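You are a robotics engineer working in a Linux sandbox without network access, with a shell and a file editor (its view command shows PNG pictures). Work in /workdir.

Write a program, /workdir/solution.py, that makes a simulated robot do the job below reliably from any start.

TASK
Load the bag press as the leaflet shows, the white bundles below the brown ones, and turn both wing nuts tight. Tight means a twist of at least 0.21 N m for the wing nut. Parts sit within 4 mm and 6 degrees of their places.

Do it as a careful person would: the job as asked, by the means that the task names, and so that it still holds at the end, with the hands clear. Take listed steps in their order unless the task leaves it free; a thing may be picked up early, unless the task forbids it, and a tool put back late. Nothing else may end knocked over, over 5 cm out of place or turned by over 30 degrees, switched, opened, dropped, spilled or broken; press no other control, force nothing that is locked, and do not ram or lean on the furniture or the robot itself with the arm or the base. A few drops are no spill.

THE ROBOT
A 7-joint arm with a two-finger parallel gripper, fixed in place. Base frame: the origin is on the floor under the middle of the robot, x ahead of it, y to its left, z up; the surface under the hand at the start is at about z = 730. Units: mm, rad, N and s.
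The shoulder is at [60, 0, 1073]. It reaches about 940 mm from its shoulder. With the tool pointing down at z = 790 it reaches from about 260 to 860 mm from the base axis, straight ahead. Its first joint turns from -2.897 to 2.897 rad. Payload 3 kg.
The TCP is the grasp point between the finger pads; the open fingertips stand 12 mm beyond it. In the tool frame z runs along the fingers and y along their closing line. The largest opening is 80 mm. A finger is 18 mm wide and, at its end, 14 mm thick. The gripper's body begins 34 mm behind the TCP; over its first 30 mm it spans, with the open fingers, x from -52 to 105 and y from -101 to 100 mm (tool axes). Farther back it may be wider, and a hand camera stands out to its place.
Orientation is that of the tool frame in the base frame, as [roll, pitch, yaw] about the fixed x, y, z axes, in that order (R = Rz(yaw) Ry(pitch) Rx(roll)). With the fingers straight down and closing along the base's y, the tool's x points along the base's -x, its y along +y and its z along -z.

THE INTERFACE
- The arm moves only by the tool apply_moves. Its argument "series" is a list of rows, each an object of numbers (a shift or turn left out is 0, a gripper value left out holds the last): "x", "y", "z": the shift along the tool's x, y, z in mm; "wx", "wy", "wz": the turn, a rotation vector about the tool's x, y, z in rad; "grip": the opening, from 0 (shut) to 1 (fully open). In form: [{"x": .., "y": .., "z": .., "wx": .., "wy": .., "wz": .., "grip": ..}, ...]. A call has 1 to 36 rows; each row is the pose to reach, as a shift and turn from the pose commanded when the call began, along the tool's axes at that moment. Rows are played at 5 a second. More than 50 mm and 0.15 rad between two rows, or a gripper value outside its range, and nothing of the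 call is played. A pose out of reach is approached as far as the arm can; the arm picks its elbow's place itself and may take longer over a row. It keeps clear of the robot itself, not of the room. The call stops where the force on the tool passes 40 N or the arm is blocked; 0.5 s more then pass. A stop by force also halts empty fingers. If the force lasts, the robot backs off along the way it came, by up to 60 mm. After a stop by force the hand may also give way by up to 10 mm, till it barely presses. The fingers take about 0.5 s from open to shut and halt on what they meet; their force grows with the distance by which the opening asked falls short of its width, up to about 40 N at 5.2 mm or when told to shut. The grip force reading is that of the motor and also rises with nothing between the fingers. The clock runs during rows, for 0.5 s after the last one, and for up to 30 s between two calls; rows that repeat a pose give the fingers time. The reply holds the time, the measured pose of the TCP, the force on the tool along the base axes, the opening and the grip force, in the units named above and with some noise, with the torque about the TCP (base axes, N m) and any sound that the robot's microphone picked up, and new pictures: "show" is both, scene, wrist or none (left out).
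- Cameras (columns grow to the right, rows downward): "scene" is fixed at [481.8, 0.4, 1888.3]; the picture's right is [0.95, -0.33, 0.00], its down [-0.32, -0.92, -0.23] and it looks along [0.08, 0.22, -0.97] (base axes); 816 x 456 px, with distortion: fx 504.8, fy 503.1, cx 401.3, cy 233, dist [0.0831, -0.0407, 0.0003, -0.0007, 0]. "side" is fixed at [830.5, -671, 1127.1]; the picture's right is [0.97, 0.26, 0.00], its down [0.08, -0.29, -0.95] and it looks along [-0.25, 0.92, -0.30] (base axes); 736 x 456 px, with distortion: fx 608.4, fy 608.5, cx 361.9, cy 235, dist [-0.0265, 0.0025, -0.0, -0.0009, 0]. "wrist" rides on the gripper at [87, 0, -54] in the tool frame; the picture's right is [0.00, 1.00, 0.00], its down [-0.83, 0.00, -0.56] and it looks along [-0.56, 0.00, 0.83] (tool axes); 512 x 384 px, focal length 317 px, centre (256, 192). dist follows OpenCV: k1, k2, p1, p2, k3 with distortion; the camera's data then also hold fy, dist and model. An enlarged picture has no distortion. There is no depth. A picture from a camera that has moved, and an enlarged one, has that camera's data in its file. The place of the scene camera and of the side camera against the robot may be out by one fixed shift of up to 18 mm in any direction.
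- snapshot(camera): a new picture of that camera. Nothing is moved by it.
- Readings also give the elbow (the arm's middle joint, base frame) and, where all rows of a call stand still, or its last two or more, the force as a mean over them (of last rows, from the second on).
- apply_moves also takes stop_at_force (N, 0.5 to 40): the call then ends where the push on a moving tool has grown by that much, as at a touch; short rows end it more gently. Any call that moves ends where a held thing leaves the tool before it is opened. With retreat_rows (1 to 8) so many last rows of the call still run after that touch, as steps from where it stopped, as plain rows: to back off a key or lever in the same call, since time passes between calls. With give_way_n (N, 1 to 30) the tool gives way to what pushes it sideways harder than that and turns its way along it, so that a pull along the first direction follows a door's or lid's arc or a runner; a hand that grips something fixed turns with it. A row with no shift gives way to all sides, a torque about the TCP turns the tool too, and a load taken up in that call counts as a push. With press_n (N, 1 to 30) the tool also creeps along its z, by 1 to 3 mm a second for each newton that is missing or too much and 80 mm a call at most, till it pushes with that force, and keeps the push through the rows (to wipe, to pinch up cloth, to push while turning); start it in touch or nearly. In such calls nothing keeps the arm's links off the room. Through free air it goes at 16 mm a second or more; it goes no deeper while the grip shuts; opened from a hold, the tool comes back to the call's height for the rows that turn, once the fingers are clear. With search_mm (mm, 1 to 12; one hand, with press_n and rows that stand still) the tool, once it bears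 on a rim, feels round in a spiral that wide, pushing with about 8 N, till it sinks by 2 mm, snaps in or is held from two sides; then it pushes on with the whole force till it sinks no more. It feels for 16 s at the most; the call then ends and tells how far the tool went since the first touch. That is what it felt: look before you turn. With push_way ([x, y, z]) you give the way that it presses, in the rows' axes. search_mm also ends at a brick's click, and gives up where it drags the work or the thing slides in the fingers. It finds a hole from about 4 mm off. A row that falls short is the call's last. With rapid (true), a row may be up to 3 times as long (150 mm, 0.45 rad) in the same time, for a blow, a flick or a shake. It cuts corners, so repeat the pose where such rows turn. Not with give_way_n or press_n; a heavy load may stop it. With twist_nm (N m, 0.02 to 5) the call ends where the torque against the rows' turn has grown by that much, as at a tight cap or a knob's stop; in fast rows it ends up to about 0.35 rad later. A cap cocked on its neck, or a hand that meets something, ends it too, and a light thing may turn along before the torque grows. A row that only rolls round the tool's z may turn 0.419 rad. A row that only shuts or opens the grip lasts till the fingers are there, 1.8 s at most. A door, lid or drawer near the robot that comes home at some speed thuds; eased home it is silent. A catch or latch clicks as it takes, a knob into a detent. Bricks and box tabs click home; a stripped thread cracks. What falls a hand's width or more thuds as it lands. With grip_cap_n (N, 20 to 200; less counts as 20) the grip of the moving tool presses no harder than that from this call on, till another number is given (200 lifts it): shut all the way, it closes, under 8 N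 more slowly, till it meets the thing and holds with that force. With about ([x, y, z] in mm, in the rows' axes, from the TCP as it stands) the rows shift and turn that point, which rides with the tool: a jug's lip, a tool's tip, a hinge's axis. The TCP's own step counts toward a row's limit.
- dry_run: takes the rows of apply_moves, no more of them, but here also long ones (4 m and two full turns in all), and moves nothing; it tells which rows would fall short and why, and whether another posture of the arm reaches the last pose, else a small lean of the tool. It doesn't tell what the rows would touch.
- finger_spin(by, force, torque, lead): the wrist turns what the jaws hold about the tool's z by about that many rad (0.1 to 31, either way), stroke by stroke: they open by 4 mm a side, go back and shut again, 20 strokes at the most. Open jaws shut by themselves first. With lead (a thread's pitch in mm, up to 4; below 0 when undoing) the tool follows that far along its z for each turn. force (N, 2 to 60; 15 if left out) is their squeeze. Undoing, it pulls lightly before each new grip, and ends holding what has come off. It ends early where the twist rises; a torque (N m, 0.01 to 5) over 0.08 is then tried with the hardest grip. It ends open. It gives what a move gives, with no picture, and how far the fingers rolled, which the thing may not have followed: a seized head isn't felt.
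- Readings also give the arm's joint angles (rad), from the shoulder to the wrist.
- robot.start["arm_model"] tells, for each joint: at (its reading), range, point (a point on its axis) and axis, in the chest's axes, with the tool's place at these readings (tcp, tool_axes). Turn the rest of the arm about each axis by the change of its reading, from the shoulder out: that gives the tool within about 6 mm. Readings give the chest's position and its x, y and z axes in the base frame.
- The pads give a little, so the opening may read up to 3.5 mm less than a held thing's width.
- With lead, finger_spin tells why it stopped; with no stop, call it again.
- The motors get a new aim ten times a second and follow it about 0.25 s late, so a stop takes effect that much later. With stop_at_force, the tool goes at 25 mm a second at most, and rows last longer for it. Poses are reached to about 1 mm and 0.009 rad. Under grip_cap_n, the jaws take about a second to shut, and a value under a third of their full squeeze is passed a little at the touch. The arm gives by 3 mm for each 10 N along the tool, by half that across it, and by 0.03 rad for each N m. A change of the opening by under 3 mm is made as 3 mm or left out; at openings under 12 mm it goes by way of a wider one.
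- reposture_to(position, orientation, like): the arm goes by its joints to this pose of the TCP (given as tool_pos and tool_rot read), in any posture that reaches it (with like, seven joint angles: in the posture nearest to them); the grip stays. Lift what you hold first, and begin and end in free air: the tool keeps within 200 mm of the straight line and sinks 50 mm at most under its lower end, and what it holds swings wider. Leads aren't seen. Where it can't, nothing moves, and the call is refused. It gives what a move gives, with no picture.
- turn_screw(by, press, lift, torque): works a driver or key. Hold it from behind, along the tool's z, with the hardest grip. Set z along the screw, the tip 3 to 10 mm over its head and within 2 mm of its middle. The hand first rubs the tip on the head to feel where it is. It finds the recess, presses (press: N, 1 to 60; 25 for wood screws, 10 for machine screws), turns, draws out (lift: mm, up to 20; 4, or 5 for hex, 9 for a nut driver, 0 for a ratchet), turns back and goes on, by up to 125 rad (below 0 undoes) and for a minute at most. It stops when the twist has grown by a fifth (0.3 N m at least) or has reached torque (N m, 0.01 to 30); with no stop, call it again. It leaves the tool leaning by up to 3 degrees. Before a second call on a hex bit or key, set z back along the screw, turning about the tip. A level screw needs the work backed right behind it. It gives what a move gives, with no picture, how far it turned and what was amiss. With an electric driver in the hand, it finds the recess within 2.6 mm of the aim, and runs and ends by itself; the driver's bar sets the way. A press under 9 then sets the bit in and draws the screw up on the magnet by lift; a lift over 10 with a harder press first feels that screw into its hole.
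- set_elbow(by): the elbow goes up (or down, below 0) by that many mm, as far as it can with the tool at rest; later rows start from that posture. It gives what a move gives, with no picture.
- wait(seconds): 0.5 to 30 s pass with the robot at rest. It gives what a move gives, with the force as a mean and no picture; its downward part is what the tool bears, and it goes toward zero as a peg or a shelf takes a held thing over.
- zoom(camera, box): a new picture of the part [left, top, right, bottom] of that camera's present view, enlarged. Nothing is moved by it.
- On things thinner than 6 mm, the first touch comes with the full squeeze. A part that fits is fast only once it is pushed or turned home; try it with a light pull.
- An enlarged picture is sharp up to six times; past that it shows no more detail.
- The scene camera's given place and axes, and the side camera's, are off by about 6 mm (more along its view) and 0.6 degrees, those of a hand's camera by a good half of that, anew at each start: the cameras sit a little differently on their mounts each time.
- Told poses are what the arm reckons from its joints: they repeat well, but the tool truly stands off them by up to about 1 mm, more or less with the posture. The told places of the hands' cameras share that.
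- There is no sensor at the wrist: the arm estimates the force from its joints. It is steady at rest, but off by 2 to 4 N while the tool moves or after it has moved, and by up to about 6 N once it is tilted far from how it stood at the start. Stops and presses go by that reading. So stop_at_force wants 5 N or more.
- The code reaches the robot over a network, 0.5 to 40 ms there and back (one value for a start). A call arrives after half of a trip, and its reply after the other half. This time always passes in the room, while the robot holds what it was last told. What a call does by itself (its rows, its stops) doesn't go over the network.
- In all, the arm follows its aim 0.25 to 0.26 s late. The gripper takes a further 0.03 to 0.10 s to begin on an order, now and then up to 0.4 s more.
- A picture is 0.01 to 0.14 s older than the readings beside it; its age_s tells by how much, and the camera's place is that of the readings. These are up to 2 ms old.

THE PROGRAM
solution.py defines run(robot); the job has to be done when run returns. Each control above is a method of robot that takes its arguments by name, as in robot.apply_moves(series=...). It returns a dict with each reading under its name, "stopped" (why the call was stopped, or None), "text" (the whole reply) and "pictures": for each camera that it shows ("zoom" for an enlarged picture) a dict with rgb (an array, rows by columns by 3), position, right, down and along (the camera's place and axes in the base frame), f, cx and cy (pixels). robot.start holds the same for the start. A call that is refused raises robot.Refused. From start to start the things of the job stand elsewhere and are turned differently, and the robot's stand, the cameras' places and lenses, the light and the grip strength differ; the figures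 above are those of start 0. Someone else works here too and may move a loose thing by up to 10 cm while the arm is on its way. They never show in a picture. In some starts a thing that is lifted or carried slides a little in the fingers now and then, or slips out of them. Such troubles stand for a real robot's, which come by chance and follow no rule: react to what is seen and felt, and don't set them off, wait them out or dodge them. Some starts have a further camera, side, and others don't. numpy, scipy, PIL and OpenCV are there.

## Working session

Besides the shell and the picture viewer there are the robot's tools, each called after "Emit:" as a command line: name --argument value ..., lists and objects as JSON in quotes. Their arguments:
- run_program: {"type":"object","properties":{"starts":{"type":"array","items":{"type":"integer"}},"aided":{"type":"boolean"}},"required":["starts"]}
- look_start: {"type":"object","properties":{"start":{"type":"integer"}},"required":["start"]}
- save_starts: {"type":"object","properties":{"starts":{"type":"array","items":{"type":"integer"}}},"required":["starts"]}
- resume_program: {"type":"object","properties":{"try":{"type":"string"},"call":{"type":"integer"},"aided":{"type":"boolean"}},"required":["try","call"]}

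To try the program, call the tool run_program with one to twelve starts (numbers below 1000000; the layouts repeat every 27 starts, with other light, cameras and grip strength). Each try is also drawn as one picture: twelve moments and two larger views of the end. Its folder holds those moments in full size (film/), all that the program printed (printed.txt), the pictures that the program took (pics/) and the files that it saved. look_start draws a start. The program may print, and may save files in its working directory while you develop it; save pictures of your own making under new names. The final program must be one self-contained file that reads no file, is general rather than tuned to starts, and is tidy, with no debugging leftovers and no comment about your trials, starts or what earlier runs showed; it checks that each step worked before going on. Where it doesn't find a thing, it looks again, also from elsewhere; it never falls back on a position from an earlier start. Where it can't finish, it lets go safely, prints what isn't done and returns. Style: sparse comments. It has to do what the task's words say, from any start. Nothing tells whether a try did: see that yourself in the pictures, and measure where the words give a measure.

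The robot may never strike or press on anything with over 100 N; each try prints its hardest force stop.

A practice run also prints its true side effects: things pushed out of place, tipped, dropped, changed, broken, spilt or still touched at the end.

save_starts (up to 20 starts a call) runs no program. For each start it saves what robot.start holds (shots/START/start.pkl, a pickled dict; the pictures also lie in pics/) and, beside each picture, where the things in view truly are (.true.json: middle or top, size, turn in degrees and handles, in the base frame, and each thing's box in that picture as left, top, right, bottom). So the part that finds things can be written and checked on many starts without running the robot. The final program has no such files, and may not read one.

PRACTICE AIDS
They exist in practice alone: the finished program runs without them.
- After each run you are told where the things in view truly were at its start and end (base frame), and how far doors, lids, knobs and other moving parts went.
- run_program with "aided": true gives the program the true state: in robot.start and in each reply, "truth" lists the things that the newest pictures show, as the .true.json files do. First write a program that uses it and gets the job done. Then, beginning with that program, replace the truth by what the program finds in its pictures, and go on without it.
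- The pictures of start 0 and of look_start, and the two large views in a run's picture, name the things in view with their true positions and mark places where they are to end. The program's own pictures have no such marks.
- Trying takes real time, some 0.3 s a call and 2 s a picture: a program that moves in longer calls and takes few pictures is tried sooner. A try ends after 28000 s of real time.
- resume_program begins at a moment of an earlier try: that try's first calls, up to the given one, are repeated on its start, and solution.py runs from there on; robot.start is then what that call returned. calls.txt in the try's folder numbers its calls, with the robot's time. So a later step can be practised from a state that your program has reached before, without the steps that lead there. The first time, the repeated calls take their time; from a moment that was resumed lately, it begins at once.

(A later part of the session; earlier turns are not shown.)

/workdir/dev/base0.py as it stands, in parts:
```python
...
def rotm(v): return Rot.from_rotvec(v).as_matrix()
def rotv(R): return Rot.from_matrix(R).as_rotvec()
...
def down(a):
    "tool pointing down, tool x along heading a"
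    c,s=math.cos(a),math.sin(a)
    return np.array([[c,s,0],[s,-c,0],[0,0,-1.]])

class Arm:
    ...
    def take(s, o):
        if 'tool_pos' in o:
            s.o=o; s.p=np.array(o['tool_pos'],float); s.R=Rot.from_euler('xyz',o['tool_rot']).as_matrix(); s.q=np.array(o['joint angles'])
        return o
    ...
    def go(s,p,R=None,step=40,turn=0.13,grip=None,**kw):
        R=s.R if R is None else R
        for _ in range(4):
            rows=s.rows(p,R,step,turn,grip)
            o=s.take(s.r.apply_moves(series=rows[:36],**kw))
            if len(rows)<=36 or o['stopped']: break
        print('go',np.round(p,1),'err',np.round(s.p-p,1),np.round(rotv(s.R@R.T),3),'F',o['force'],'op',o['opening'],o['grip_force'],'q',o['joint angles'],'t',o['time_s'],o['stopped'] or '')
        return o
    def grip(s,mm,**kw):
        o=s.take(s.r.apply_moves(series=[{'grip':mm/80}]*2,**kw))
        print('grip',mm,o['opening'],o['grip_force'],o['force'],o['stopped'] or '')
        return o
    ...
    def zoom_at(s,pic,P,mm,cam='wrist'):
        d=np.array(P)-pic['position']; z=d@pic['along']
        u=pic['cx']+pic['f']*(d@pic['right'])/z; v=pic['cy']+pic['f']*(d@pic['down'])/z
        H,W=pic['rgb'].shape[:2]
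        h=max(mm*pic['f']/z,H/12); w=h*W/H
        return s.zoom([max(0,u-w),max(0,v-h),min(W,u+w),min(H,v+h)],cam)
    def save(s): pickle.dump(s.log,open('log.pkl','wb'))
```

View /workdir/tmp/a.png

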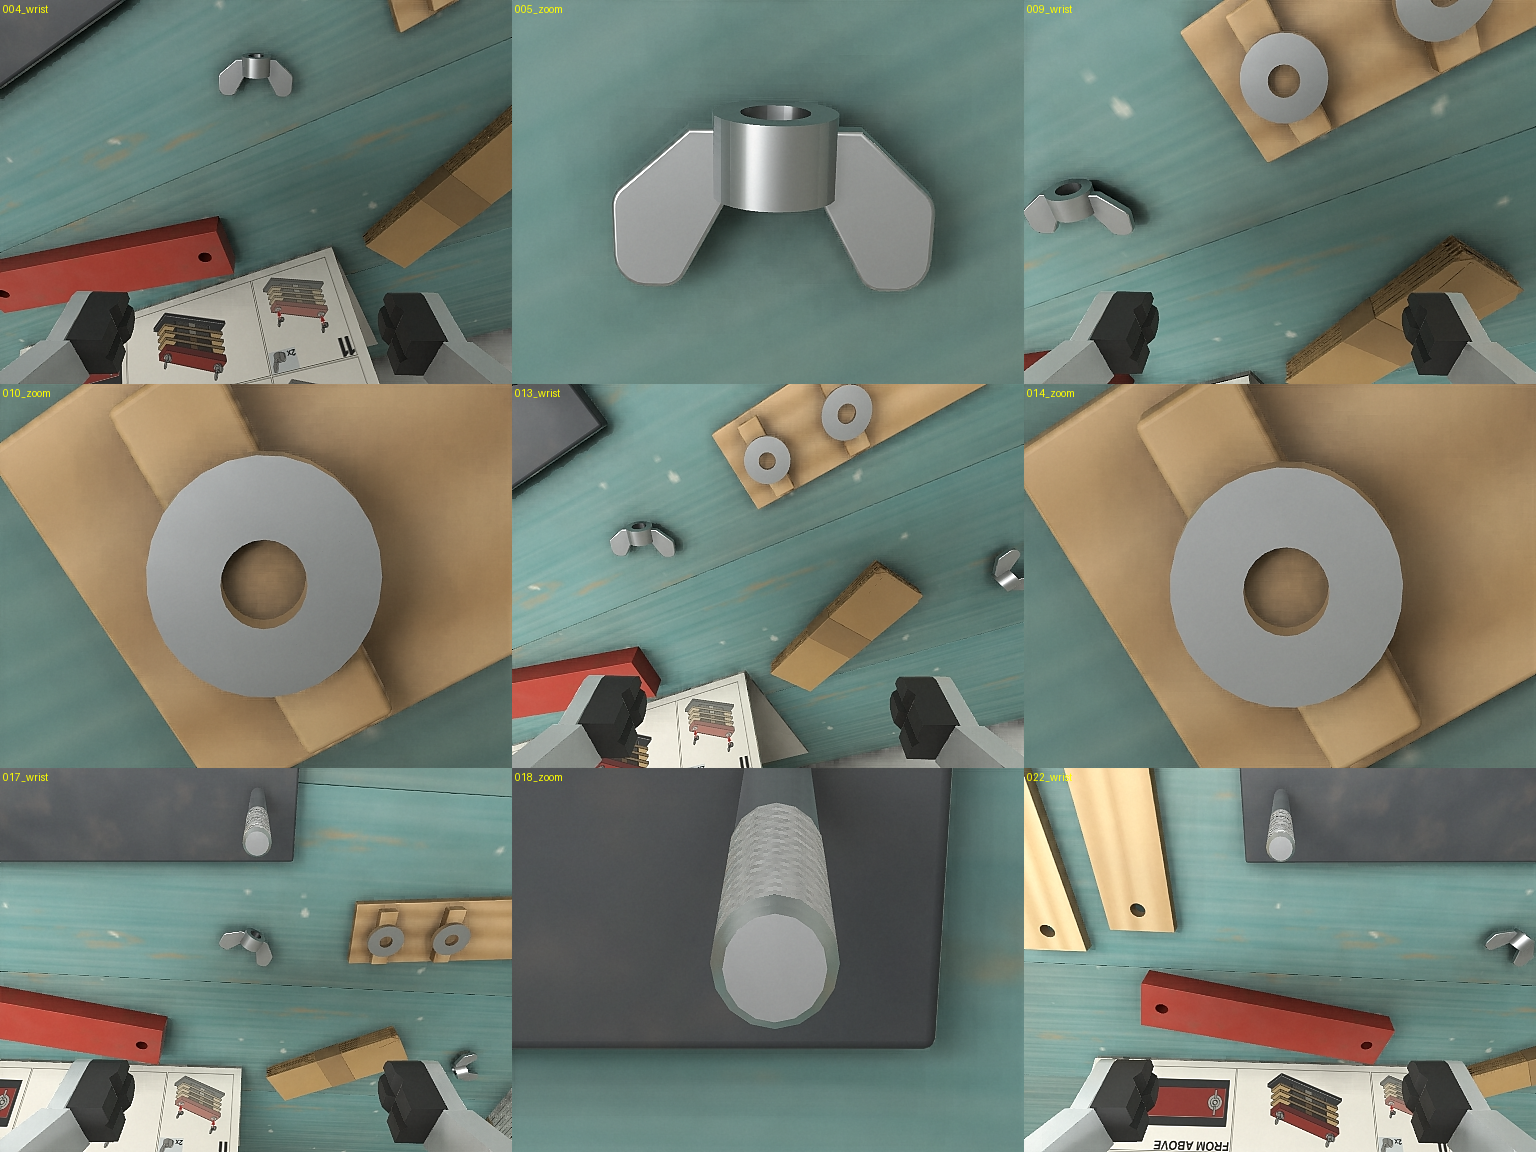

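View /workdir/tmp/b.png

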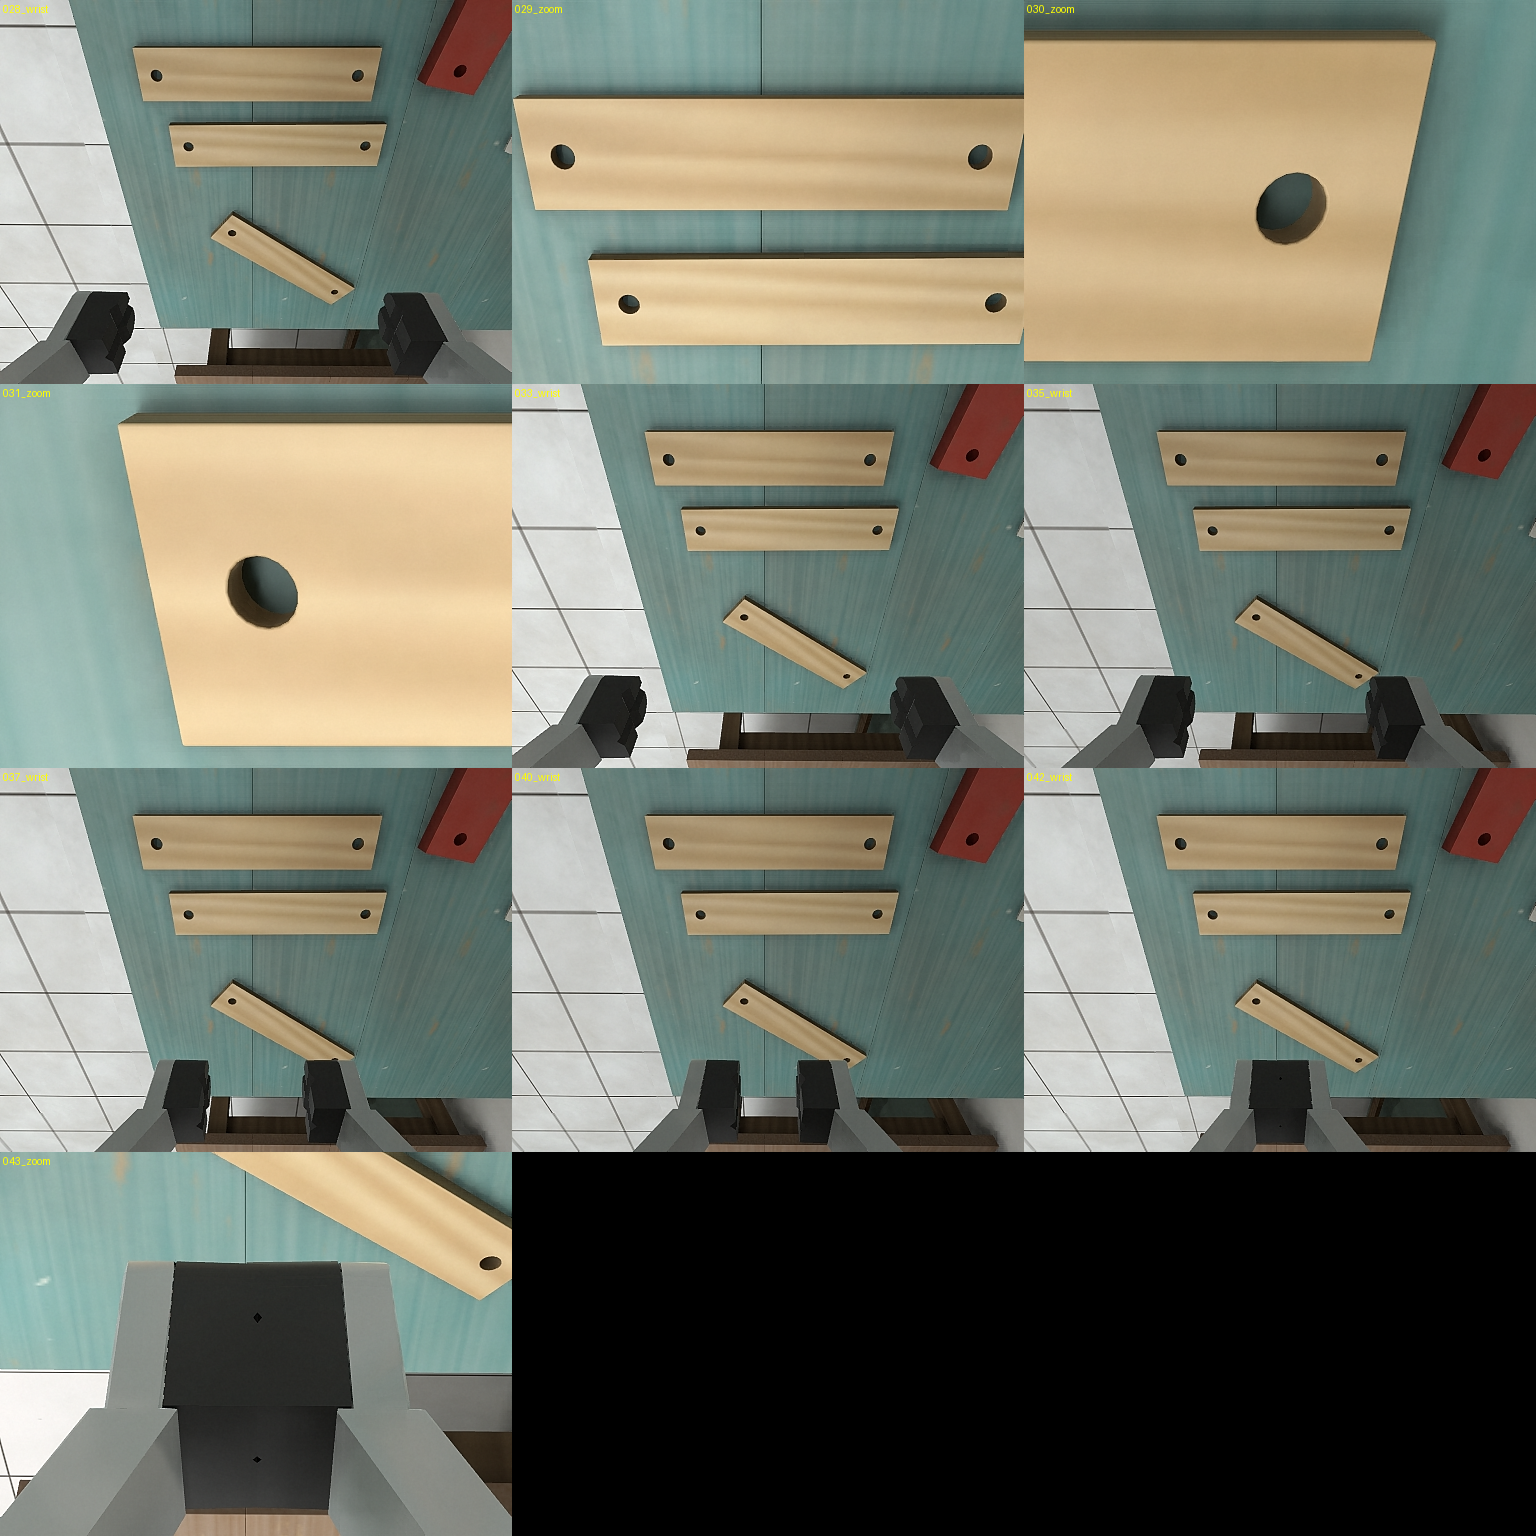

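```bash
cd /workdir; cat > tmp/rect.py <<'EOF'
import pickle,numpy as np,cv2,math
L=pickle.load(open('runs/004_start0/log.pkl','rb'))
def rect(pic,c,u,z,half,res):
    n=int(2*half/res); g=(np.arange(n)-(n-1)/2)*res
    X,Y=np.meshgrid(g,-g); u=np.array([math.cos(u),math.sin(u),0]); v=np.array([-u[1],u[0],0])
    P=np.array([c[0],c[1],z])+X[...,None]*u+Y[...,None]*v-pic['position']
    d=P@pic['along']
    im=cv2.remap(pic['rgb'],(pic['cx']-.5+pic['f']*(P@pic['right'])/d).astype('f4'),(pic['cy']-.5+pic['f']*(P@pic['down'])/d).astype('f4'),cv2.INTER_LINEAR)
    im=im.copy()
    for k in range(-int(half/5),int(half/5)+1):
        p=int(round((n-1)/2+k*5/res))
        if 0<=p<n:
            im[p,::4]=(255,0,0) if k==0 else (255,255,0); im[::4,p]=(255,0,0) if k==0 else (255,255,0)
    return im
def back(pic,u,v,z):
    d=pic['along']+pic['right']*(u+.5-pic['cx'])/pic['f']+pic['down']*(v+.5-pic['cy'])/pic['f']
    return pic['position']+d*(z-pic['position'][2])/d[2]
ims=[rect(L[1]['pic'],(454,500),math.radians(19-90),741,32,0.125),rect(L[3]['pic'],(359,570),0,750,32,0.125)]
cv2.imwrite('tmp/a.png',np.hstack(ims)[...,::-1])
print([ (i,l['pic']['f']) for i,l in enumerate(L)])
h1=back(L[12]['pic'],267.5,208.5,740);h2=back(L[13]['pic'],263,208,740)
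print(h1,h2,np.linalg.norm(h1-h2), np.linalg.norm(back(L[12]['pic'],232,208.5,740)-back(L[12]['pic'],303,208.5,740)))
print(np.linalg.norm(back(L[12]['pic'],267,41,740)-back(L[12]['pic'],267,361,740)))
print(np.linalg.norm(back(L[3]['pic'],221,200,750)-back(L[3]['pic'],307,200,750)),np.linalg.norm(back(L[3]['pic'],146,200,750)-back(L[3]['pic'],382,200,750)))
print(np.linalg.norm(back(L[7]['pic'],210,200,872)-back(L[7]['pic'],315,200,872)),np.linalg.norm(back(L[7]['pic'],198,196,871)-back(L[7]['pic'],328,196,871)),back(L[7]['pic'],262,200,872))
for l in L[:12:2]:
    p=l['pic']; R=l['R']; print(R.T@(p['position']-l['p']),R.T@p['along'],R.T@p['right'])
EOF
python3 tmp/rect.py
cat > dev/e2.py <<'EOF'
def run(robot):
    a=Arm(robot)
    a.go([500,200,900],down(math.radians(200)))
    p0,R0=a.p.copy(),a.R.copy()
    def mv(rows,tag,**kw):
        o=a.take(robot.apply_moves(series=rows,**kw))
        print(tag,np.round(R0.T@(a.p-p0),1),np.round(rotv(R0.T@a.R),3),o['force'],o['ft_torque'],o['time_s'],o['stopped'] or '')
    for i in range(3): mv([{}],'zero')
    for i in range(6): mv([{'x':0.3}],'x.3')
    for i in range(6): mv([{'x':-0.3}],'x-.3')
    for i in range(6): mv([{'wz':0.002}],'wz.002')
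    for i in range(6): mv([{'wz':-0.002}],'wz-.002')
    for i in range(3):
        mv([{'z':10}],'z10'); mv([{'z':-10}],'z-10')
    for i in range(3):
        mv([{'z':-30},{'z':-60},{'z':-30},{}],'back')
    for i in range(2):
        mv([{'z':2*k} for k in range(1,11)],'z20slow'); mv([{}]*5,'rest'); mv([{'z':-20}],'z-20')
    for i in range(3): mv([{'z':5}],'z5 stop',stop_at_force=6)
    for i in range(3): mv([{'z':-5}],'z-5 stop',stop_at_force=6)
    a.go([600,0,900],down(math.radians(180)))
    for g in (0,10,20,30,40,50):
      s=''
      for r in (780,790,800,820,840,850,860,870,880,890):
        R=down(math.pi)@rotm([0,-math.radians(g),0])
        p=np.array([60+r,0,745]); d=a.R.T@(p-a.p); w=rotv(a.R.T@R)
        o=robot.dry_run(series=[dict(zip(('x','y','z','wx','wy','wz'),map(float,np.r_[d,w])))])
        if 'short' in o['text']:
            print(r,g,np.round(R[:,2],2),o['text']); break
EOF
cat dev/base0.py dev/e2.py > solution.py
```

```text
[(0, 317.2), (1, 1384.3), (2, 317.2), (3, 845.9), (4, 317.2), (5, 1592.4), (6, 317.2), (7, 1400.2), (8, 317.2), (9, 1400.2), (10, 317.2), (11, 657.6), (12, 1888.6), (13, 1903.4), (14, 317.2), (15, 317.2), (16, 317.2), (17, 317.2), (18, 317.2), (19, 944.3)]
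[678.86131818 255.06371906 740.        ] [525.00407049 101.19221352 740.        ] 217.59708840525425 12.905543365838252
57.20183111007708
11.298841375593339 31.006123343722518
8.280380683578434 10.325662143030861 [367.82312085 415.79744224 872.        ]
[ 8.72218736e+01  1.58804198e-02 -5.41626672e+01] [-0.56322252 -0.00117305  0.82629975] [-1.64096659e-03  1.00004772e+00  1.97793012e-04]
[ 8.73948229e+01 -1.40198158e-02 -5.43381517e+01] [-0.56275223 -0.00100188  0.82651492] [-1.03356627e-03  1.00000712e+00  4.89559221e-04]
[ 87.20211499  -0.49729141 -54.07664784] [-0.56371507 -0.00098426  0.82593088] [-1.30777084e-03  9.99973556e-01  2.95161707e-04]
[ 87.15845943   0.31393689 -54.240247  ] [-5.62734333e-01 -5.95909746e-04  8.26622995e-01] [-1.37227623e-04  9.99940434e-01  7.07180369e-04]
[ 87.35388709  -0.22065056 -53.96202112] [-5.63346877e-01 -2.75940295e-04  8.26295244e-01] [4.62603549e-04 1.00000221e+00 6.05966418e-04]
[ 86.5965412   -0.57223572 -54.40727523] [-0.56196178  0.00093823  0.82715365] [-9.66741232e-04  9.99989662e-01 -1.80060934e-03]
```

Emit:
run_program --starts '[0]'

```text
start 0: the program ran to its end; ended at 46 s after 94 calls; force stops 0; side effects: none; picture: runs/005_start0/film.png
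truly, at the start (base frame, mm): press bed middle [448.0, 343.0, 801.0], turned -42.0 degrees; white bag bundle middle [210.0, 414.0, 738.0], turned -60.0 degrees; press board middle [599.0, 179.0, 735.0], turned 45.0 degrees; white bag bundle middle [403.0, 207.0, 738.0], turned 147.0 degrees; press board middle [676.0, 137.0, 735.0], turned 46.0 degrees; brown bag bundle middle [490.0, 693.0, 738.0], turned 166.0 degrees; press board middle [841.0, 8.0, 735.0], turned -173.0 degrees; brown bag bundle middle [121.0, 546.0, 738.0], turned 57.0 degrees; press beam middle [680.0, 422.0, 741.0], turned -56.0 degrees; washer middle [317.0, 605.0, 748.0], turned -40.0 degrees; washer middle [359.0, 570.0, 748.0], turned -40.0 degrees; wing nut middle [454.0, 500.0, 739.0], turned 19.0 degrees; wing nut middle [375.0, 798.0, 739.0], turned 161.0 degrees; washer rest middle [301.0, 618.0, 738.0], turned -40.0 degrees
truly, at the end (base frame, mm): press bed middle [448.0, 343.0, 801.0], turned -42.0 degrees; white bag bundle middle [210.0, 414.0, 738.0], turned -60.0 degrees; press board middle [599.0, 179.0, 735.0], turned 45.0 degrees; white bag bundle middle [403.0, 207.0, 738.0], turned 147.0 degrees; press board middle [676.0, 137.0, 735.0], turned 46.0 degrees; brown bag bundle middle [490.0, 693.0, 738.0], turned 166.0 degrees; press board middle [841.0, 8.0, 735.0], turned -173.0 degrees; brown bag bundle middle [121.0, 546.0, 738.0], turned 57.0 degrees; press beam middle [680.0, 422.0, 741.0], turned -56.0 degrees; washer middle [317.0, 605.0, 748.0], turned -40.0 degrees; washer middle [359.0, 570.0, 748.0], turned -40.0 degrees; wing nut middle [454.0, 500.0, 739.0], turned 19.0 degrees; wing nut middle [375.0, 798.0, 739.0], turned 161.0 degrees
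1.4, -0.2] [-0.14, -0.17, -0.06] 27.3 
back [-0.2  0.5 -0.7] [ 0.    -0.002  0.001] [-1.2, 2.9, 0.7] [-0.28, -0.1, 0.02] 28.8 
back [-0.3 -0.1 -0.9] [ 0.    -0.002  0.001] [-1.7, 0.5, -0.8] [0.03, -0.18, 0.05] 30.1 
z20slow [-0.2  0.4 20.1] [-0.     0.     0.001] [-2.6, 0.7, 0.5] [-0.19, -0.26, 0.17] 32.6 
rest [-0.3  0.3 20. ] [-0.     0.     0.001] [-2.5, 0.7, 0.5] [-0.19, -0.26, 0.18] 34.1 
z-20 [-0.4 -0.  -0.3] [ 0.002 -0.002  0.001] [-0.9, 1.0, -1.1] [-0.2, -0.17, -0.02] 34.8 
z20slow [ 0.   0.  19.8] [-0.     0.     0.001] [-1.7, 1.3, 0.7] [-0.2, -0.19, 0.04] 37.3 
rest [ 0.  -0.1 19.6] [-0.     0.     0.001] [-1.8, 1.3, 0.7] [-0.2, -0.2, 0.04] 38.8 
z-20 [-0.1 -0.1 -0.4] [ 0.002 -0.002  0.001] [-1.4, 1.0, -1.6] [-0.14, -0.25, -0.09] 39.5 
z5 stop [-0.   0.1  5. ] [-0.     0.     0.001] [-1.6, -0.8, 0.7] [0.1, -0.21, 0.02] 40.2 
z5 stop [-0.1 -0.   9.3] [-0.     0.     0.001] [-1.3, 2.3, 0.0] [-0.29, -0.22, 0.03] 40.9 
z5 stop [-0.3  0.1 14.9] [ 0.    -0.002  0.001] [-2.2, 1.8, -0.8] [-0.12, -0.25, 0.1] 41.6 
z-5 stop [0.1 0.1 9.6] [-0.     0.     0.001] [-1.0, 1.6, -0.8] [-0.02, -0.19, 0.0] 42.4 
z-5 stop [-0.   0.3  4.7] [ 0.002 -0.002  0.001] [-2.1, 0.9, -1.2] [-0.06, -0.31, -0.09] 43.0 
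z-5 stop [-0.  -0.  -0.6] [ 0.    -0.002  0.001] [-0.3, 0.8, -0.2] [0.03, -0.08, -0.1] 43.8 
go [600   0 900] err [-0.3 -0.3 -0.5] [ 0.002  0.002 -0.004] F [-2.9, 2.4, -1.4] op 80.1 0.0 q [0.654, 0.293, -0.653, 2.248, 0.288, 0.679, -0.201] t 45.5 
800 0 [ 0.  0. -1.] would fall short: row 1 (row 1: the arm is stretched; short by 3.0 mm and 0.0 rad; no clear posture reaches the last pose from here; it does with the tool turned by [0.0, -0.524, 0.0] rad about the base axes)
840 10 [ 0.17 -0.   -0.98] would fall short: row 1 (row 1: the arm is stretched; short by 13.0 mm and 0.0 rad; no clear posture reaches the last pose from here)
860 20 [ 0.34 -0.   -0.94] would fall short: row 1 (row 1: the arm is stretched; short by 7.0 mm and 0.0 rad; no clear posture reaches the last pose from here)
880 30 [ 0.5  -0.   -0.87] would fall short: row 1 (row 1: the arm is stretched; short by 9.0 mm and 0.017 rad; no clear posture reaches the last pose from here)
890 40 [ 0.64 -0.   -0.77] would fall short: row 1 (row 1: the arm is stretched; short by 8.0 mm and 0.017 rad; no clear posture reaches the last pose from here)
890 50 [ 0.77 -0.   -0.64] would fall short: row 1 (row 1: the arm is stretched; short by 6.0 mm and 0.017 rad; no clear posture reaches the last pose from here)
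```

View /workdir/tmp/a.png

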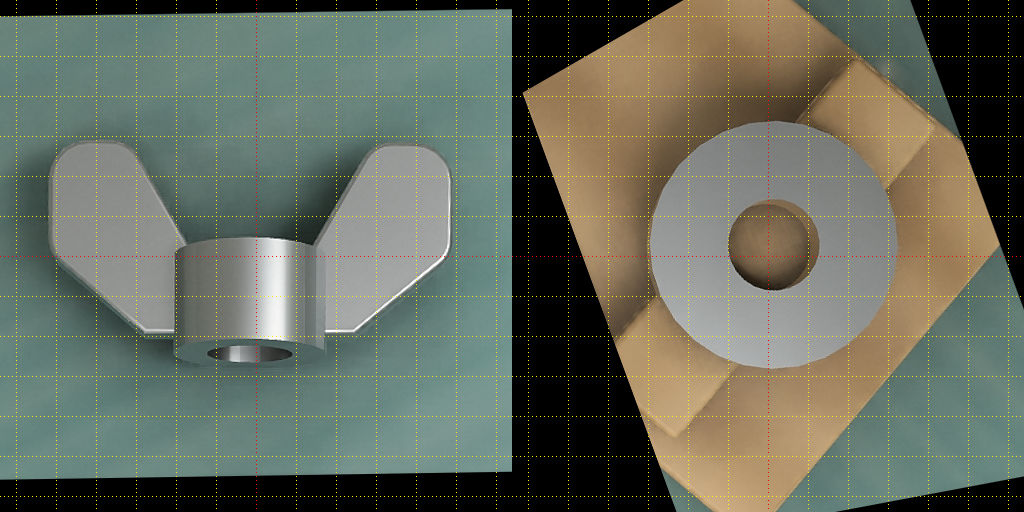

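```bash
cd /workdir; cat $(ls -d runs/* | tail -1)/printed.txt
```

```text
go [500 200 900] err [ 0.  -0.2 -0.1] [-0.001 -0.001  0.002] F [-1.1, 2.1, -1.1] op 80.1 0.0 q [0.876, 0.106, -0.443, 2.452, 0.079, 0.593, 0.019] t 2.7 
zero [0. 0. 0.] [ 0.    -0.002  0.002] [-1.0, 2.0, -1.2] [-0.21, -0.08, 0.0] 3.4 
zero [ 0.1  0.  -0. ] [0.    0.    0.002] [-1.0, 2.0, -1.1] [-0.21, -0.08, -0.01] 4.1 
zero [ 0.1  0.  -0. ] [0.    0.    0.002] [-1.0, 2.0, -1.1] [-0.21, -0.08, 0.0] 4.8 
x.3 [ 0.1  0.  -0. ] [0.    0.    0.002] [-0.9, 2.1, -1.1] [-0.22, -0.08, 0.0] 5.5 
x.3 [ 0.1  0.  -0. ] [0.    0.    0.002] [-1.0, 2.0, -1.1] [-0.21, -0.08, 0.0] 6.2 
x.3 [ 0.8  0.6 -0.1] [0.    0.    0.002] [-1.3, 2.4, -1.1] [-0.27, -0.12, 0.0] 6.9 
x.3 [ 1.5 -0.4 -0.2] [0.    0.    0.002] [-0.7, 1.7, 0.3] [-0.2, -0.07, 0.0] 7.6 
x.3 [ 1.5 -0.3 -0.3] [0.    0.    0.002] [-0.7, 1.8, 0.2] [-0.22, -0.06, 0.01] 8.3 
x.3 [ 1.5 -0.3 -0.3] [0.    0.    0.002] [-0.7, 1.8, 0.3] [-0.21, -0.07, 0.0] 9.1 
x-.3 [ 1.5 -0.3 -0.3] [0.    0.    0.002] [-0.7, 1.8, 0.3] [-0.22, -0.07, 0.01] 9.8 
x-.3 [ 1.5 -0.3 -0.3] [0.    0.    0.002] [-0.7, 1.9, 0.3] [-0.22, -0.07, 0.0] 10.5 
x-.3 [ 1.5 -0.3 -0.3] [0.    0.    0.002] [-0.7, 1.7, 0.2] [-0.2, -0.06, 0.01] 11.2 
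x-.3 [ 1.   0.2 -0. ] [0.    0.    0.002] [-0.8, 1.6, -0.7] [-0.18, -0.11, 0.03] 11.9 
x-.3 [ 1.   0.1 -0.1] [0.    0.    0.002] [-0.8, 1.7, -0.6] [-0.19, -0.12, 0.04] 12.6 
x-.3 [-0.  -0.5 -0.3] [0.    0.    0.002] [-2.0, 2.4, -0.3] [-0.31, -0.27, -0.02] 13.3 
wz.002 [-0.  -0.5 -0.2] [0.    0.    0.002] [-2.1, 2.4, -0.4] [-0.3, -0.28, -0.01] 14.0 
wz.002 [-0.  -0.5 -0.2] [0.    0.    0.002] [-2.0, 2.5, -0.4] [-0.31, -0.27, -0.02] 14.7 
wz.002 [-0.1 -0.4 -0.3] [0.   0.   0.01] [-1.8, 1.8, -0.2] [-0.23, -0.24, -0.01] 15.4 
wz.002 [-0.1 -0.4 -0.3] [0.   0.   0.01] [-1.8, 1.9, -0.2] [-0.23, -0.24, 0.0] 16.1 
wz.002 [-0.1 -0.4 -0.3] [0.   0.   0.01] [-1.9, 1.8, -0.3] [-0.23, -0.24, -0.01] 16.8 
wz.002 [-0.  -0.5 -0.2] [0.   0.   0.01] [-1.8, 1.8, -0.2] [-0.22, -0.24, -0.01] 17.5 
wz-.002 [-0.  -0.5 -0.3] [ 0.    -0.002  0.01 ] [-1.9, 1.8, -0.3] [-0.23, -0.24, -0.01] 18.2 
wz-.002 [-0.1 -0.4 -0.3] [0.   0.   0.01] [-1.9, 1.8, -0.2] [-0.23, -0.24, -0.01] 18.9 
wz-.002 [-0.1 -0.4 -0.3] [0.   0.   0.01] [-1.9, 1.8, -0.3] [-0.23, -0.24, 0.0] 19.6 
wz-.002 [-0.1 -0.4 -0.3] [ 0.    -0.002  0.01 ] [-1.8, 1.8, -0.3] [-0.23, -0.24, -0.01] 20.4 
wz-.002 [-0.  -0.5 -0.3] [ 0.    -0.002  0.001] [-1.6, 0.8, -0.1] [-0.11, -0.18, 0.02] 21.1 
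wz-.002 [-0.1 -0.4 -0.3] [ 0.    -0.002  0.001] [-1.6, 0.8, -0.1] [-0.11, -0.18, 0.01] 21.8 
z10 [ 0.  -0.6  9.7] [-0.     0.     0.001] [-1.2, 3.1, -1.9] [-0.39, -0.11, 0.14] 22.5 
z-10 [ 0.1 -0.4 -0.2] [ 0.    -0.002  0.001] [-1.3, 0.9, -1.1] [-0.07, -0.12, -0.08] 23.2 
z10 [-0.3 -0.7  9.6] [-0.     0.     0.001] [-2.5, 2.8, -0.8] [-0.29, -0.32, 0.06] 23.9 
z-10 [ 0.4 -0.7  0.2] [ 0.    -0.002  0.001] [-0.8, 2.0, -0.5] [-0.14, -0.19, -0.11] 24.6 
z10 [-0.3 -0.4  9.8] [-0.     0.     0.001] [-2.3, 2.6, -0.6] [-0.19, -0.3, 0.05] 25.3 
z-10 [ 0.5 -0.1 -0.4] [ 0.    -0.002  0.001] [-0.8, 2.6, -1.7] [-0.3, -0.11, 0.07] 26.0 
back [ 0.  -0.1 -0.8] [ 0.    -0.002  0.001] [-1.9, 1.4, -0.2] [-0.14, -0.17, -0.06] 27.3 
back [-0.2  0.5 -0.7] [ 0.    -0.002  0.001] [-1.2, 2.9, 0.7] [-0.28, -0.1, 0.02] 28.8 
back [-0.3 -0.1 -0.9] [ 0.    -0.002  0.001] [-1.7, 0.5, -0.8] [0.03, -0.18, 0.05] 30.1 
z20slow [-0.2  0.4 20.1] [-0.     0.     0.001] [-2.6, 0.7, 0.5] [-0.19, -0.26, 0.17] 32.6 
rest [-0.3  0.3 20. ] [-0.     0.     0.001] [-2.5, 0.7, 0.5] [-0.19, -0.26, 0.18] 34.1 
z-20 [-0.4 -0.  -0.3] [ 0.002 -0.002  0.001] [-0.9, 1.0, -1.1] [-0.2, -0.17, -0.02] 34.8 
z20slow [ 0.   0.  19.8] [-0.     0.     0.001] [-1.7, 1.3, 0.7] [-0.2, -0.19, 0.04] 37.3 
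rest [ 0.  -0.1 19.6] [-0.     0.     0.001] [-1.8, 1.3, 0.7] [-0.2, -0.2, 0.04] 38.8 
z-20 [-0.1 -0.1 -0.4] [ 0.002 -0.002  0.001] [-1.4, 1.0, -1.6] [-0.14, -0.25, -0.09] 39.5 
z5 stop [-0.   0.1  5. ] [-0.     0.     0.001] [-1.6, -0.8, 0.7] [0.1, -0.21, 0.02] 40.2 
z5 stop [-0.1 -0.   9.3] [-0.     0.     0.001] [-1.3, 2.3, 0.0] [-0.29, -0.22, 0.03] 40.9 
z5 stop [-0.3  0.1 14.9] [ 0.    -0.002  0.001] [-2.2, 1.8, -0.8] [-0.12, -0.25, 0.1] 41.6 
z-5 stop [0.1 0.1 9.6] [-0.     0.     0.001] [-1.0, 1.6, -0.8] [-0.02, -0.19, 0.0] 42.4 
z-5 stop [-0.   0.3  4.7] [ 0.002 -0.002  0.001] [-2.1, 0.9, -1.2] [-0.06, -0.31, -0.09] 43.0 
z-5 stop [-0.  -0.  -0.6] [ 0.    -0.002  0.001] [-0.3, 0.8, -0.2] [0.03, -0.08, -0.1] 43.8 
go [600   0 900] err [-0.3 -0.3 -0.5] [ 0.002  0.002 -0.004] F [-2.9, 2.4, -1.4] op 80.1 0.0 q [0.654, 0.293, -0.653, 2.248, 0.288, 0.679, -0.201] t 45.5 
800 0 [ 0.  0. -1.] would fall short: row 1 (row 1: the arm is stretched; short by 3.0 mm and 0.0 rad; no clear posture reaches the last pose from here; it does with the tool turned by [0.0, -0.524, 0.0] rad about the base axes)
840 10 [ 0.17 -0.   -0.98] would fall short: row 1 (row 1: the arm is stretched; short by 13.0 mm and 0.0 rad; no clear posture reaches the last pose from here)
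860 20 [ 0.34 -0.   -0.94] would fall short: row 1 (row 1: the arm is stretched; short by 7.0 mm and 0.0 rad; no clear posture reaches the last pose from here)
880 30 [ 0.5  -0.   -0.87] would fall short: row 1 (row 1: the arm is stretched; short by 9.0 mm and 0.017 rad; no clear posture reaches the last pose from here)
890 40 [ 0.64 -0.   -0.77] would fall short: row 1 (row 1: the arm is stretched; short by 8.0 mm and 0.017 rad; no clear posture reaches the last pose from here)
890 50 [ 0.77 -0.   -0.64] would fall short: row 1 (row 1: the arm is stretched; short by 6.0 mm and 0.017 rad; no clear posture reaches the last pose from here)
```

```bash
cd /workdir; cat > dev/e3.py <<'EOF'
def run(robot):
    a=Arm(robot)
    S=robot.start['pictures']['side']
    P=np.array([680,-150,900.])
    d=P-S['position']; h=math.atan2(d[1],d[0])
    for hd in (h+math.pi/2,h):
        a.go(P,down(hd)); a.go(P,down(hd))
        a.zoom_at(S,P+[0,0,70],110,'side')
    a.grip(20)
    a.zoom_at(S,P+[0,0,10],40,'side')
    a.go(P,down(h+math.pi/2))
    a.zoom_at(S,P+[0,0,10],40,'side')
    a.save()
EOF
cat dev/base0.py dev/e3.py > solution.py
cat > tmp/hand.py <<'EOF'
import pickle,numpy as np,cv2,math,sys
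L=pickle.load(open(sys.argv[1]+'/log.pkl','rb'))
def rect(l,ax,half,res,zc,step):
    pic=l['pic']
    n=int(2*half/res); g=(np.arange(n)-(n-1)/2)*res
    X,Y=np.meshgrid(g,g+zc)
    P=l['p']+X[...,None]*l['R'][:,ax]+Y[...,None]*l['R'][:,2]-pic['position']
    d=P@pic['along']
    im=cv2.remap(pic['rgb'],(pic['cx']-.5+pic['f']*(P@pic['right'])/d).astype('f4'),(pic['cy']-.5+pic['f']*(P@pic['down'])/d).astype('f4'),cv2.INTER_LINEAR).copy()
    for k in range(-30,30):
        p=int(round((n-1)/2+k*step/res)); q=int(round((n-1)/2+(k*step-zc)/res))
        if 0<=p<n: im[::4,p]=(255,0,0) if k==0 else (255,255,0)
        if 0<=q<n: im[q,::4]=(255,0,0) if k==0 else (255,255,0)
    return im
ims=[rect(L[0],0,130,.52,-70,20),rect(L[1],1,130,.52,-70,20),rect(L[2],1,50,.2,-10,10)]
cv2.imwrite('tmp/a.png',np.hstack(ims)[...,::-1])
EOF
```

```text
(no output)
```

Emit:
run_program --starts '[0]'

```text
start 0: the program ran to its end; ended at 15 s after 10 calls; force stops 0; side effects: none; picture: runs/006_start0/film.png
truly, at the start (base frame, mm): press bed middle [448.0, 343.0, 801.0], turned -42.0 degrees; white bag bundle middle [210.0, 414.0, 738.0], turned -60.0 degrees; press board middle [599.0, 179.0, 735.0], turned 45.0 degrees; white bag bundle middle [403.0, 207.0, 738.0], turned 147.0 degrees; press board middle [676.0, 137.0, 735.0], turned 46.0 degrees; brown bag bundle middle [490.0, 693.0, 738.0], turned 166.0 degrees; press board middle [841.0, 8.0, 735.0], turned -173.0 degrees; brown bag bundle middle [121.0, 546.0, 738.0], turned 57.0 degrees; press beam middle [680.0, 422.0, 741.0], turned -56.0 degrees; washer middle [317.0, 605.0, 748.0], turned -40.0 degrees; washer middle [359.0, 570.0, 748.0], turned -40.0 degrees; wing nut middle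 [454.0, 500.0, 739.0], turned 19.0 degrees; wing nut middle [375.0, 798.0, 739.0], turned 161.0 degrees; washer rest middle [301.0, 618.0, 738.0], turned -40.0 degrees
truly, at the end (base frame, mm): press bed middle [448.0, 343.0, 801.0], turned -42.0 degrees; white bag bundle middle [210.0, 414.0, 738.0], turned -60.0 degrees; press board middle [599.0, 179.0, 735.0], turned 45.0 degrees; white bag bundle middle [403.0, 207.0, 738.0], turned 147.0 degrees; press board middle [676.0, 137.0, 735.0], turned 46.0 degrees; brown bag bundle middle [490.0, 693.0, 738.0], turned 166.0 degrees; press board middle [841.0, 8.0, 735.0], turned -173.0 degrees; brown bag bundle middle [121.0, 546.0, 738.0], turned 57.0 degrees; press beam middle [680.0, 422.0, 741.0], turned -56.0 degrees; washer middle [317.0, 605.0, 748.0], turned -40.0 degrees; washer middle [359.0, 570.0, 748.0], turned -40.0 degrees; wing nut middle [454.0, 500.0, 739.0], turned 19.0 degrees; wing nut middle [375.0, 798.0, 739.0], turned 161.0 degrees
go [ 680. -150.  900.] err [0.2 0.6 0.9] [ 0.003  0.001 -0.001] F [-1.9, 1.0, -1.9] op 80.1 0.0 q [0.401, 0.602, -0.709, 1.847, 0.501, 0.88, -0.831] t 5.1 
go [ 680. -150.  900.] err [-0.1 -1.1 -0.3] [-0.007  0.003 -0.001] F [-2.1, 1.4, 0.9] op 80.1 0.1 q [0.403, 0.606, -0.71, 1.848, 0.496, 0.876, -0.827] t 6.5 
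go [ 680. -150.  900.] err [-0.3 -0.1 -0.5] [ 0.004 -0.008 -0.003] F [-1.5, 1.8, -1.2] op 80.1 0.1 q [0.6, 0.745, -0.96, 1.833, 0.749, 0.965, 0.6] t 9.7 
go [ 680. -150.  900.] err [-0.2  0.1  0.3] [-0.001  0.003 -0.   ] F [-3.2, 1.2, -2.0] op 80.1 0.0 q [0.602, 0.75, -0.963, 1.826, 0.737, 0.979, 0.609] t 10.4 
grip 20 20.2 0.0 [-2.6, 1.1, -2.5] 
go [ 680. -150.  900.] err [ 0.1 -0.3 -0.2] [-0.005 -0.003 -0.004] F [-1.5, -0.1, -0.7] op 20.2 0.1 q [0.408, 0.606, -0.716, 1.85, 0.504, 0.871, -0.831] t 14.8
```

```bash
cd /workdir; python3 tmp/hand.py $(ls -d runs/* | tail -1)
```

```text
(no output)
```

View /workdir/tmp/a.png

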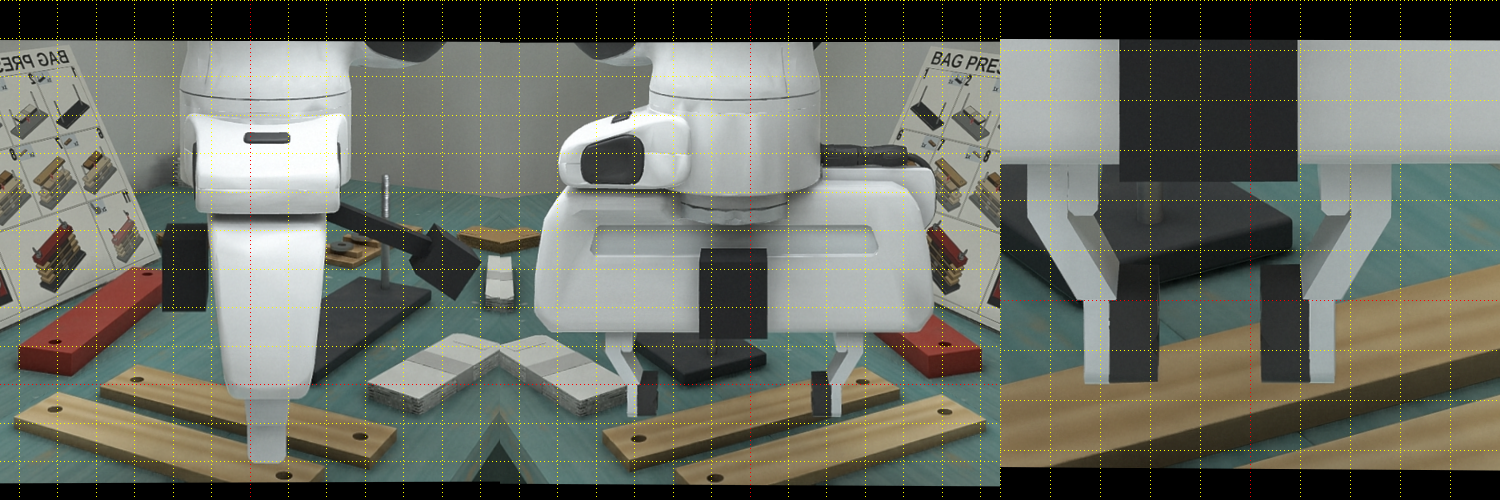

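```bash
cd /workdir; cat > dev/base0.py <<'EOF'
import numpy as np, cv2, math, pickle
from math import radians as rad, pi
from scipy.spatial.transform import Rotation as Rot

def rotm(v): return Rot.from_rotvec(v).as_matrix()
def rotv(R): return Rot.from_matrix(R).as_rotvec()
def Rz(a): return rotm([0,0,a])
def unit(a): return np.array([math.cos(a),math.sin(a),0.])
UP=np.array([0,0,1.])
def down(a):
    c,s=math.cos(a),math.sin(a)
    return np.array([[c,s,0],[s,-c,0],[0,0,-1.]])
def azim(p): return math.atan2(p[1],p[0]-60)
def relhead(h,p): return (h-azim(p)-rad(45))%(2*pi)+rad(45)

class Arm:
    def __init__(s, robot):
        s.r=robot; s.take(robot.start); s.log=[]; s.cp,s.cR=s.p.copy(),s.R.copy()
    def take(s, o):
        if 'tool_pos' in o:
            s.o=o; s.p=np.array(o['tool_pos'],float); s.R=Rot.from_euler('xyz',o['tool_rot']).as_matrix(); s.q=np.array(o['joint angles'])
        return o
    def sync(s): s.cp,s.cR=s.p.copy(),s.R.copy()
    def show(s,tag):
        o=s.o
        print(tag,'p',s.p,'e',np.round(s.p-s.cp,1),np.round(rotv(s.R@s.cR.T),3),'F',o['force'],o['ft_torque'],'op',o['opening'],o['grip_force'],'q',np.round(s.q,1),'t',o['time_s'],o['stopped'] or '',o.get('sound',''))
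    def path(s,poses,grip=None,tag='go',**kw):
        while poses:
            part,poses=poses[:36],poses[36:]
            rows=[dict(zip(('x','y','z','wx','wy','wz'),map(float,np.r_[s.cR.T@(p-s.cp),rotv(s.cR.T@R)]))) for p,R in part]
            if grip is not None: rows[0]['grip']=grip/80
            o=s.take(s.r.apply_moves(series=rows,**kw))
            s.cp,s.cR=part[-1]
            s.show(tag)
            if o['stopped'] or np.linalg.norm(s.p-s.cp)>6: s.sync(); break
        return o
    def go(s,p,R=None,step=40,turn=0.13,**kw):
        R=s.cR if R is None else R; p=np.array(p,float)
        w=rotv(s.cR.T@R)
        n=max(1,math.ceil(np.linalg.norm(p-s.cp)/step),math.ceil(np.linalg.norm(w)/turn))
        return s.path([(s.cp+(p-s.cp)*i/n,s.cR@rotm(w*i/n)) for i in range(1,n+1)]+[(p,R)],**kw)
    def travel(s,p,h,**kw):
        p=np.array(p,float)
        h0=math.atan2(s.cR[1,0],s.cR[0,0]); r0,r1=relhead(h0,s.cp),relhead(h,p)
        dh=r1+azim(p)-r0-azim(s.cp)
        n=max(1,math.ceil(np.linalg.norm(p-s.cp)/40),math.ceil(abs(dh)/0.13))
        w=rotv(s.cR.T@down(h0))
        n=max(n,math.ceil(math.hypot(dh,np.linalg.norm(w))/.13))
        return s.path([(s.cp+(p-s.cp)*i/n,Rz(dh*i/n)@s.cR@rotm(w*i/n)) for i in range(1,n+1)]+[(p,down(h))],**kw)
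    def grip(s,mm,n=2,**kw):
        o=s.take(s.r.apply_moves(series=[{'grip':mm/80}]*n,**kw)); s.show('grip')
        return o
    def snap(s,cam='wrist'):
        o=s.r.snapshot(camera=cam); pic=o['pictures'][cam]
        s.log.append(dict(pic=pic,p=s.p.copy(),R=s.R.copy(),op=s.o['opening']))
        return pic
    def zoom(s,box,cam='wrist'):
        o=s.r.zoom(camera=cam,box=[int(b) for b in box]); pic=o['pictures']['zoom']
        s.log.append(dict(pic=pic,p=s.p.copy(),R=s.R.copy(),op=s.o['opening']))
        return pic
    def zoom_at(s,pic,P,mm,cam='wrist'):
        d=np.array(P)-pic['position']; z=d@pic['along']
        u=pic['cx']+pic['f']*(d@pic['right'])/z; v=pic['cy']+pic['f']*(d@pic['down'])/z
        H,W=pic['rgb'].shape[:2]
        h=max(mm*pic['f']/z,H/12); w=h*W/H
        return s.zoom([max(0,u-w),max(0,v-h),min(W,u+w),min(H,v+h)],cam)
    def save(s): pickle.dump(s.log,open('log.pkl','wb'))
EOF
cat > dev/e4.py <<'EOF'
def run(robot):
    a=Arm(robot); S=robot.start['pictures']['side']
    C=np.array([448,343,0.]); H=rad(-42)
    z=742; OFF=20
    items=[((403,207),147,16),((599,179),45,10),((210,414),-60,16),((676,137),46,10),((121,546),57,16),((841,8),187,10),((490,693),166,16),((680,422),-56,22)]
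    for c,yaw,th in items:
        c=np.array([*c,0.])
        h=min((rad(yaw),rad(yaw)+pi),key=lambda h:abs(relhead(h,c)-rad(250)))
        if c[0]==841: h=rad(7)
        if c[0]==490: h=rad(166-180)
        p=c-OFF*unit(h)
        a.travel(p+930*UP,h,grip=68) if c[0] not in (841,490,680) else a.travel(p+900*UP-(30*unit(azim(p)) if c[0]==490 else 0),h,grip=68)
        a.go(p+770*UP); a.go(p+743.5*UP,stop_at_force=8)
        a.grip(0,grip_cap_n=30 if th==16 else 200)
        a.go(p+770*UP,step=15); a.snap()
        a.go(p+920*UP-(30*unit(azim(p)) if c[0]==490 else 0))
        p=C-OFF*unit(H)
        a.travel(p+920*UP,H)
        a.go(p+890*UP); a.snap(); a.zoom_at(S,C+850*UP,110,'side')
        o=a.go(p+(z+13.5+6)*UP,step=5,stop_at_force=8)
        if o['stopped']: a.zoom_at(S,C+850*UP,110,'side'); break
        a.go(p+(z+13.5-6)*UP,step=2,stop_at_force=6)
        a.grip(70); a.zoom_at(S,C+810*UP,110,'side')
        a.go(p+930*UP)
        z+=th
    a.save()
EOF
cat dev/base0.py dev/e4.py > solution.py
```

```text
(no output)
```

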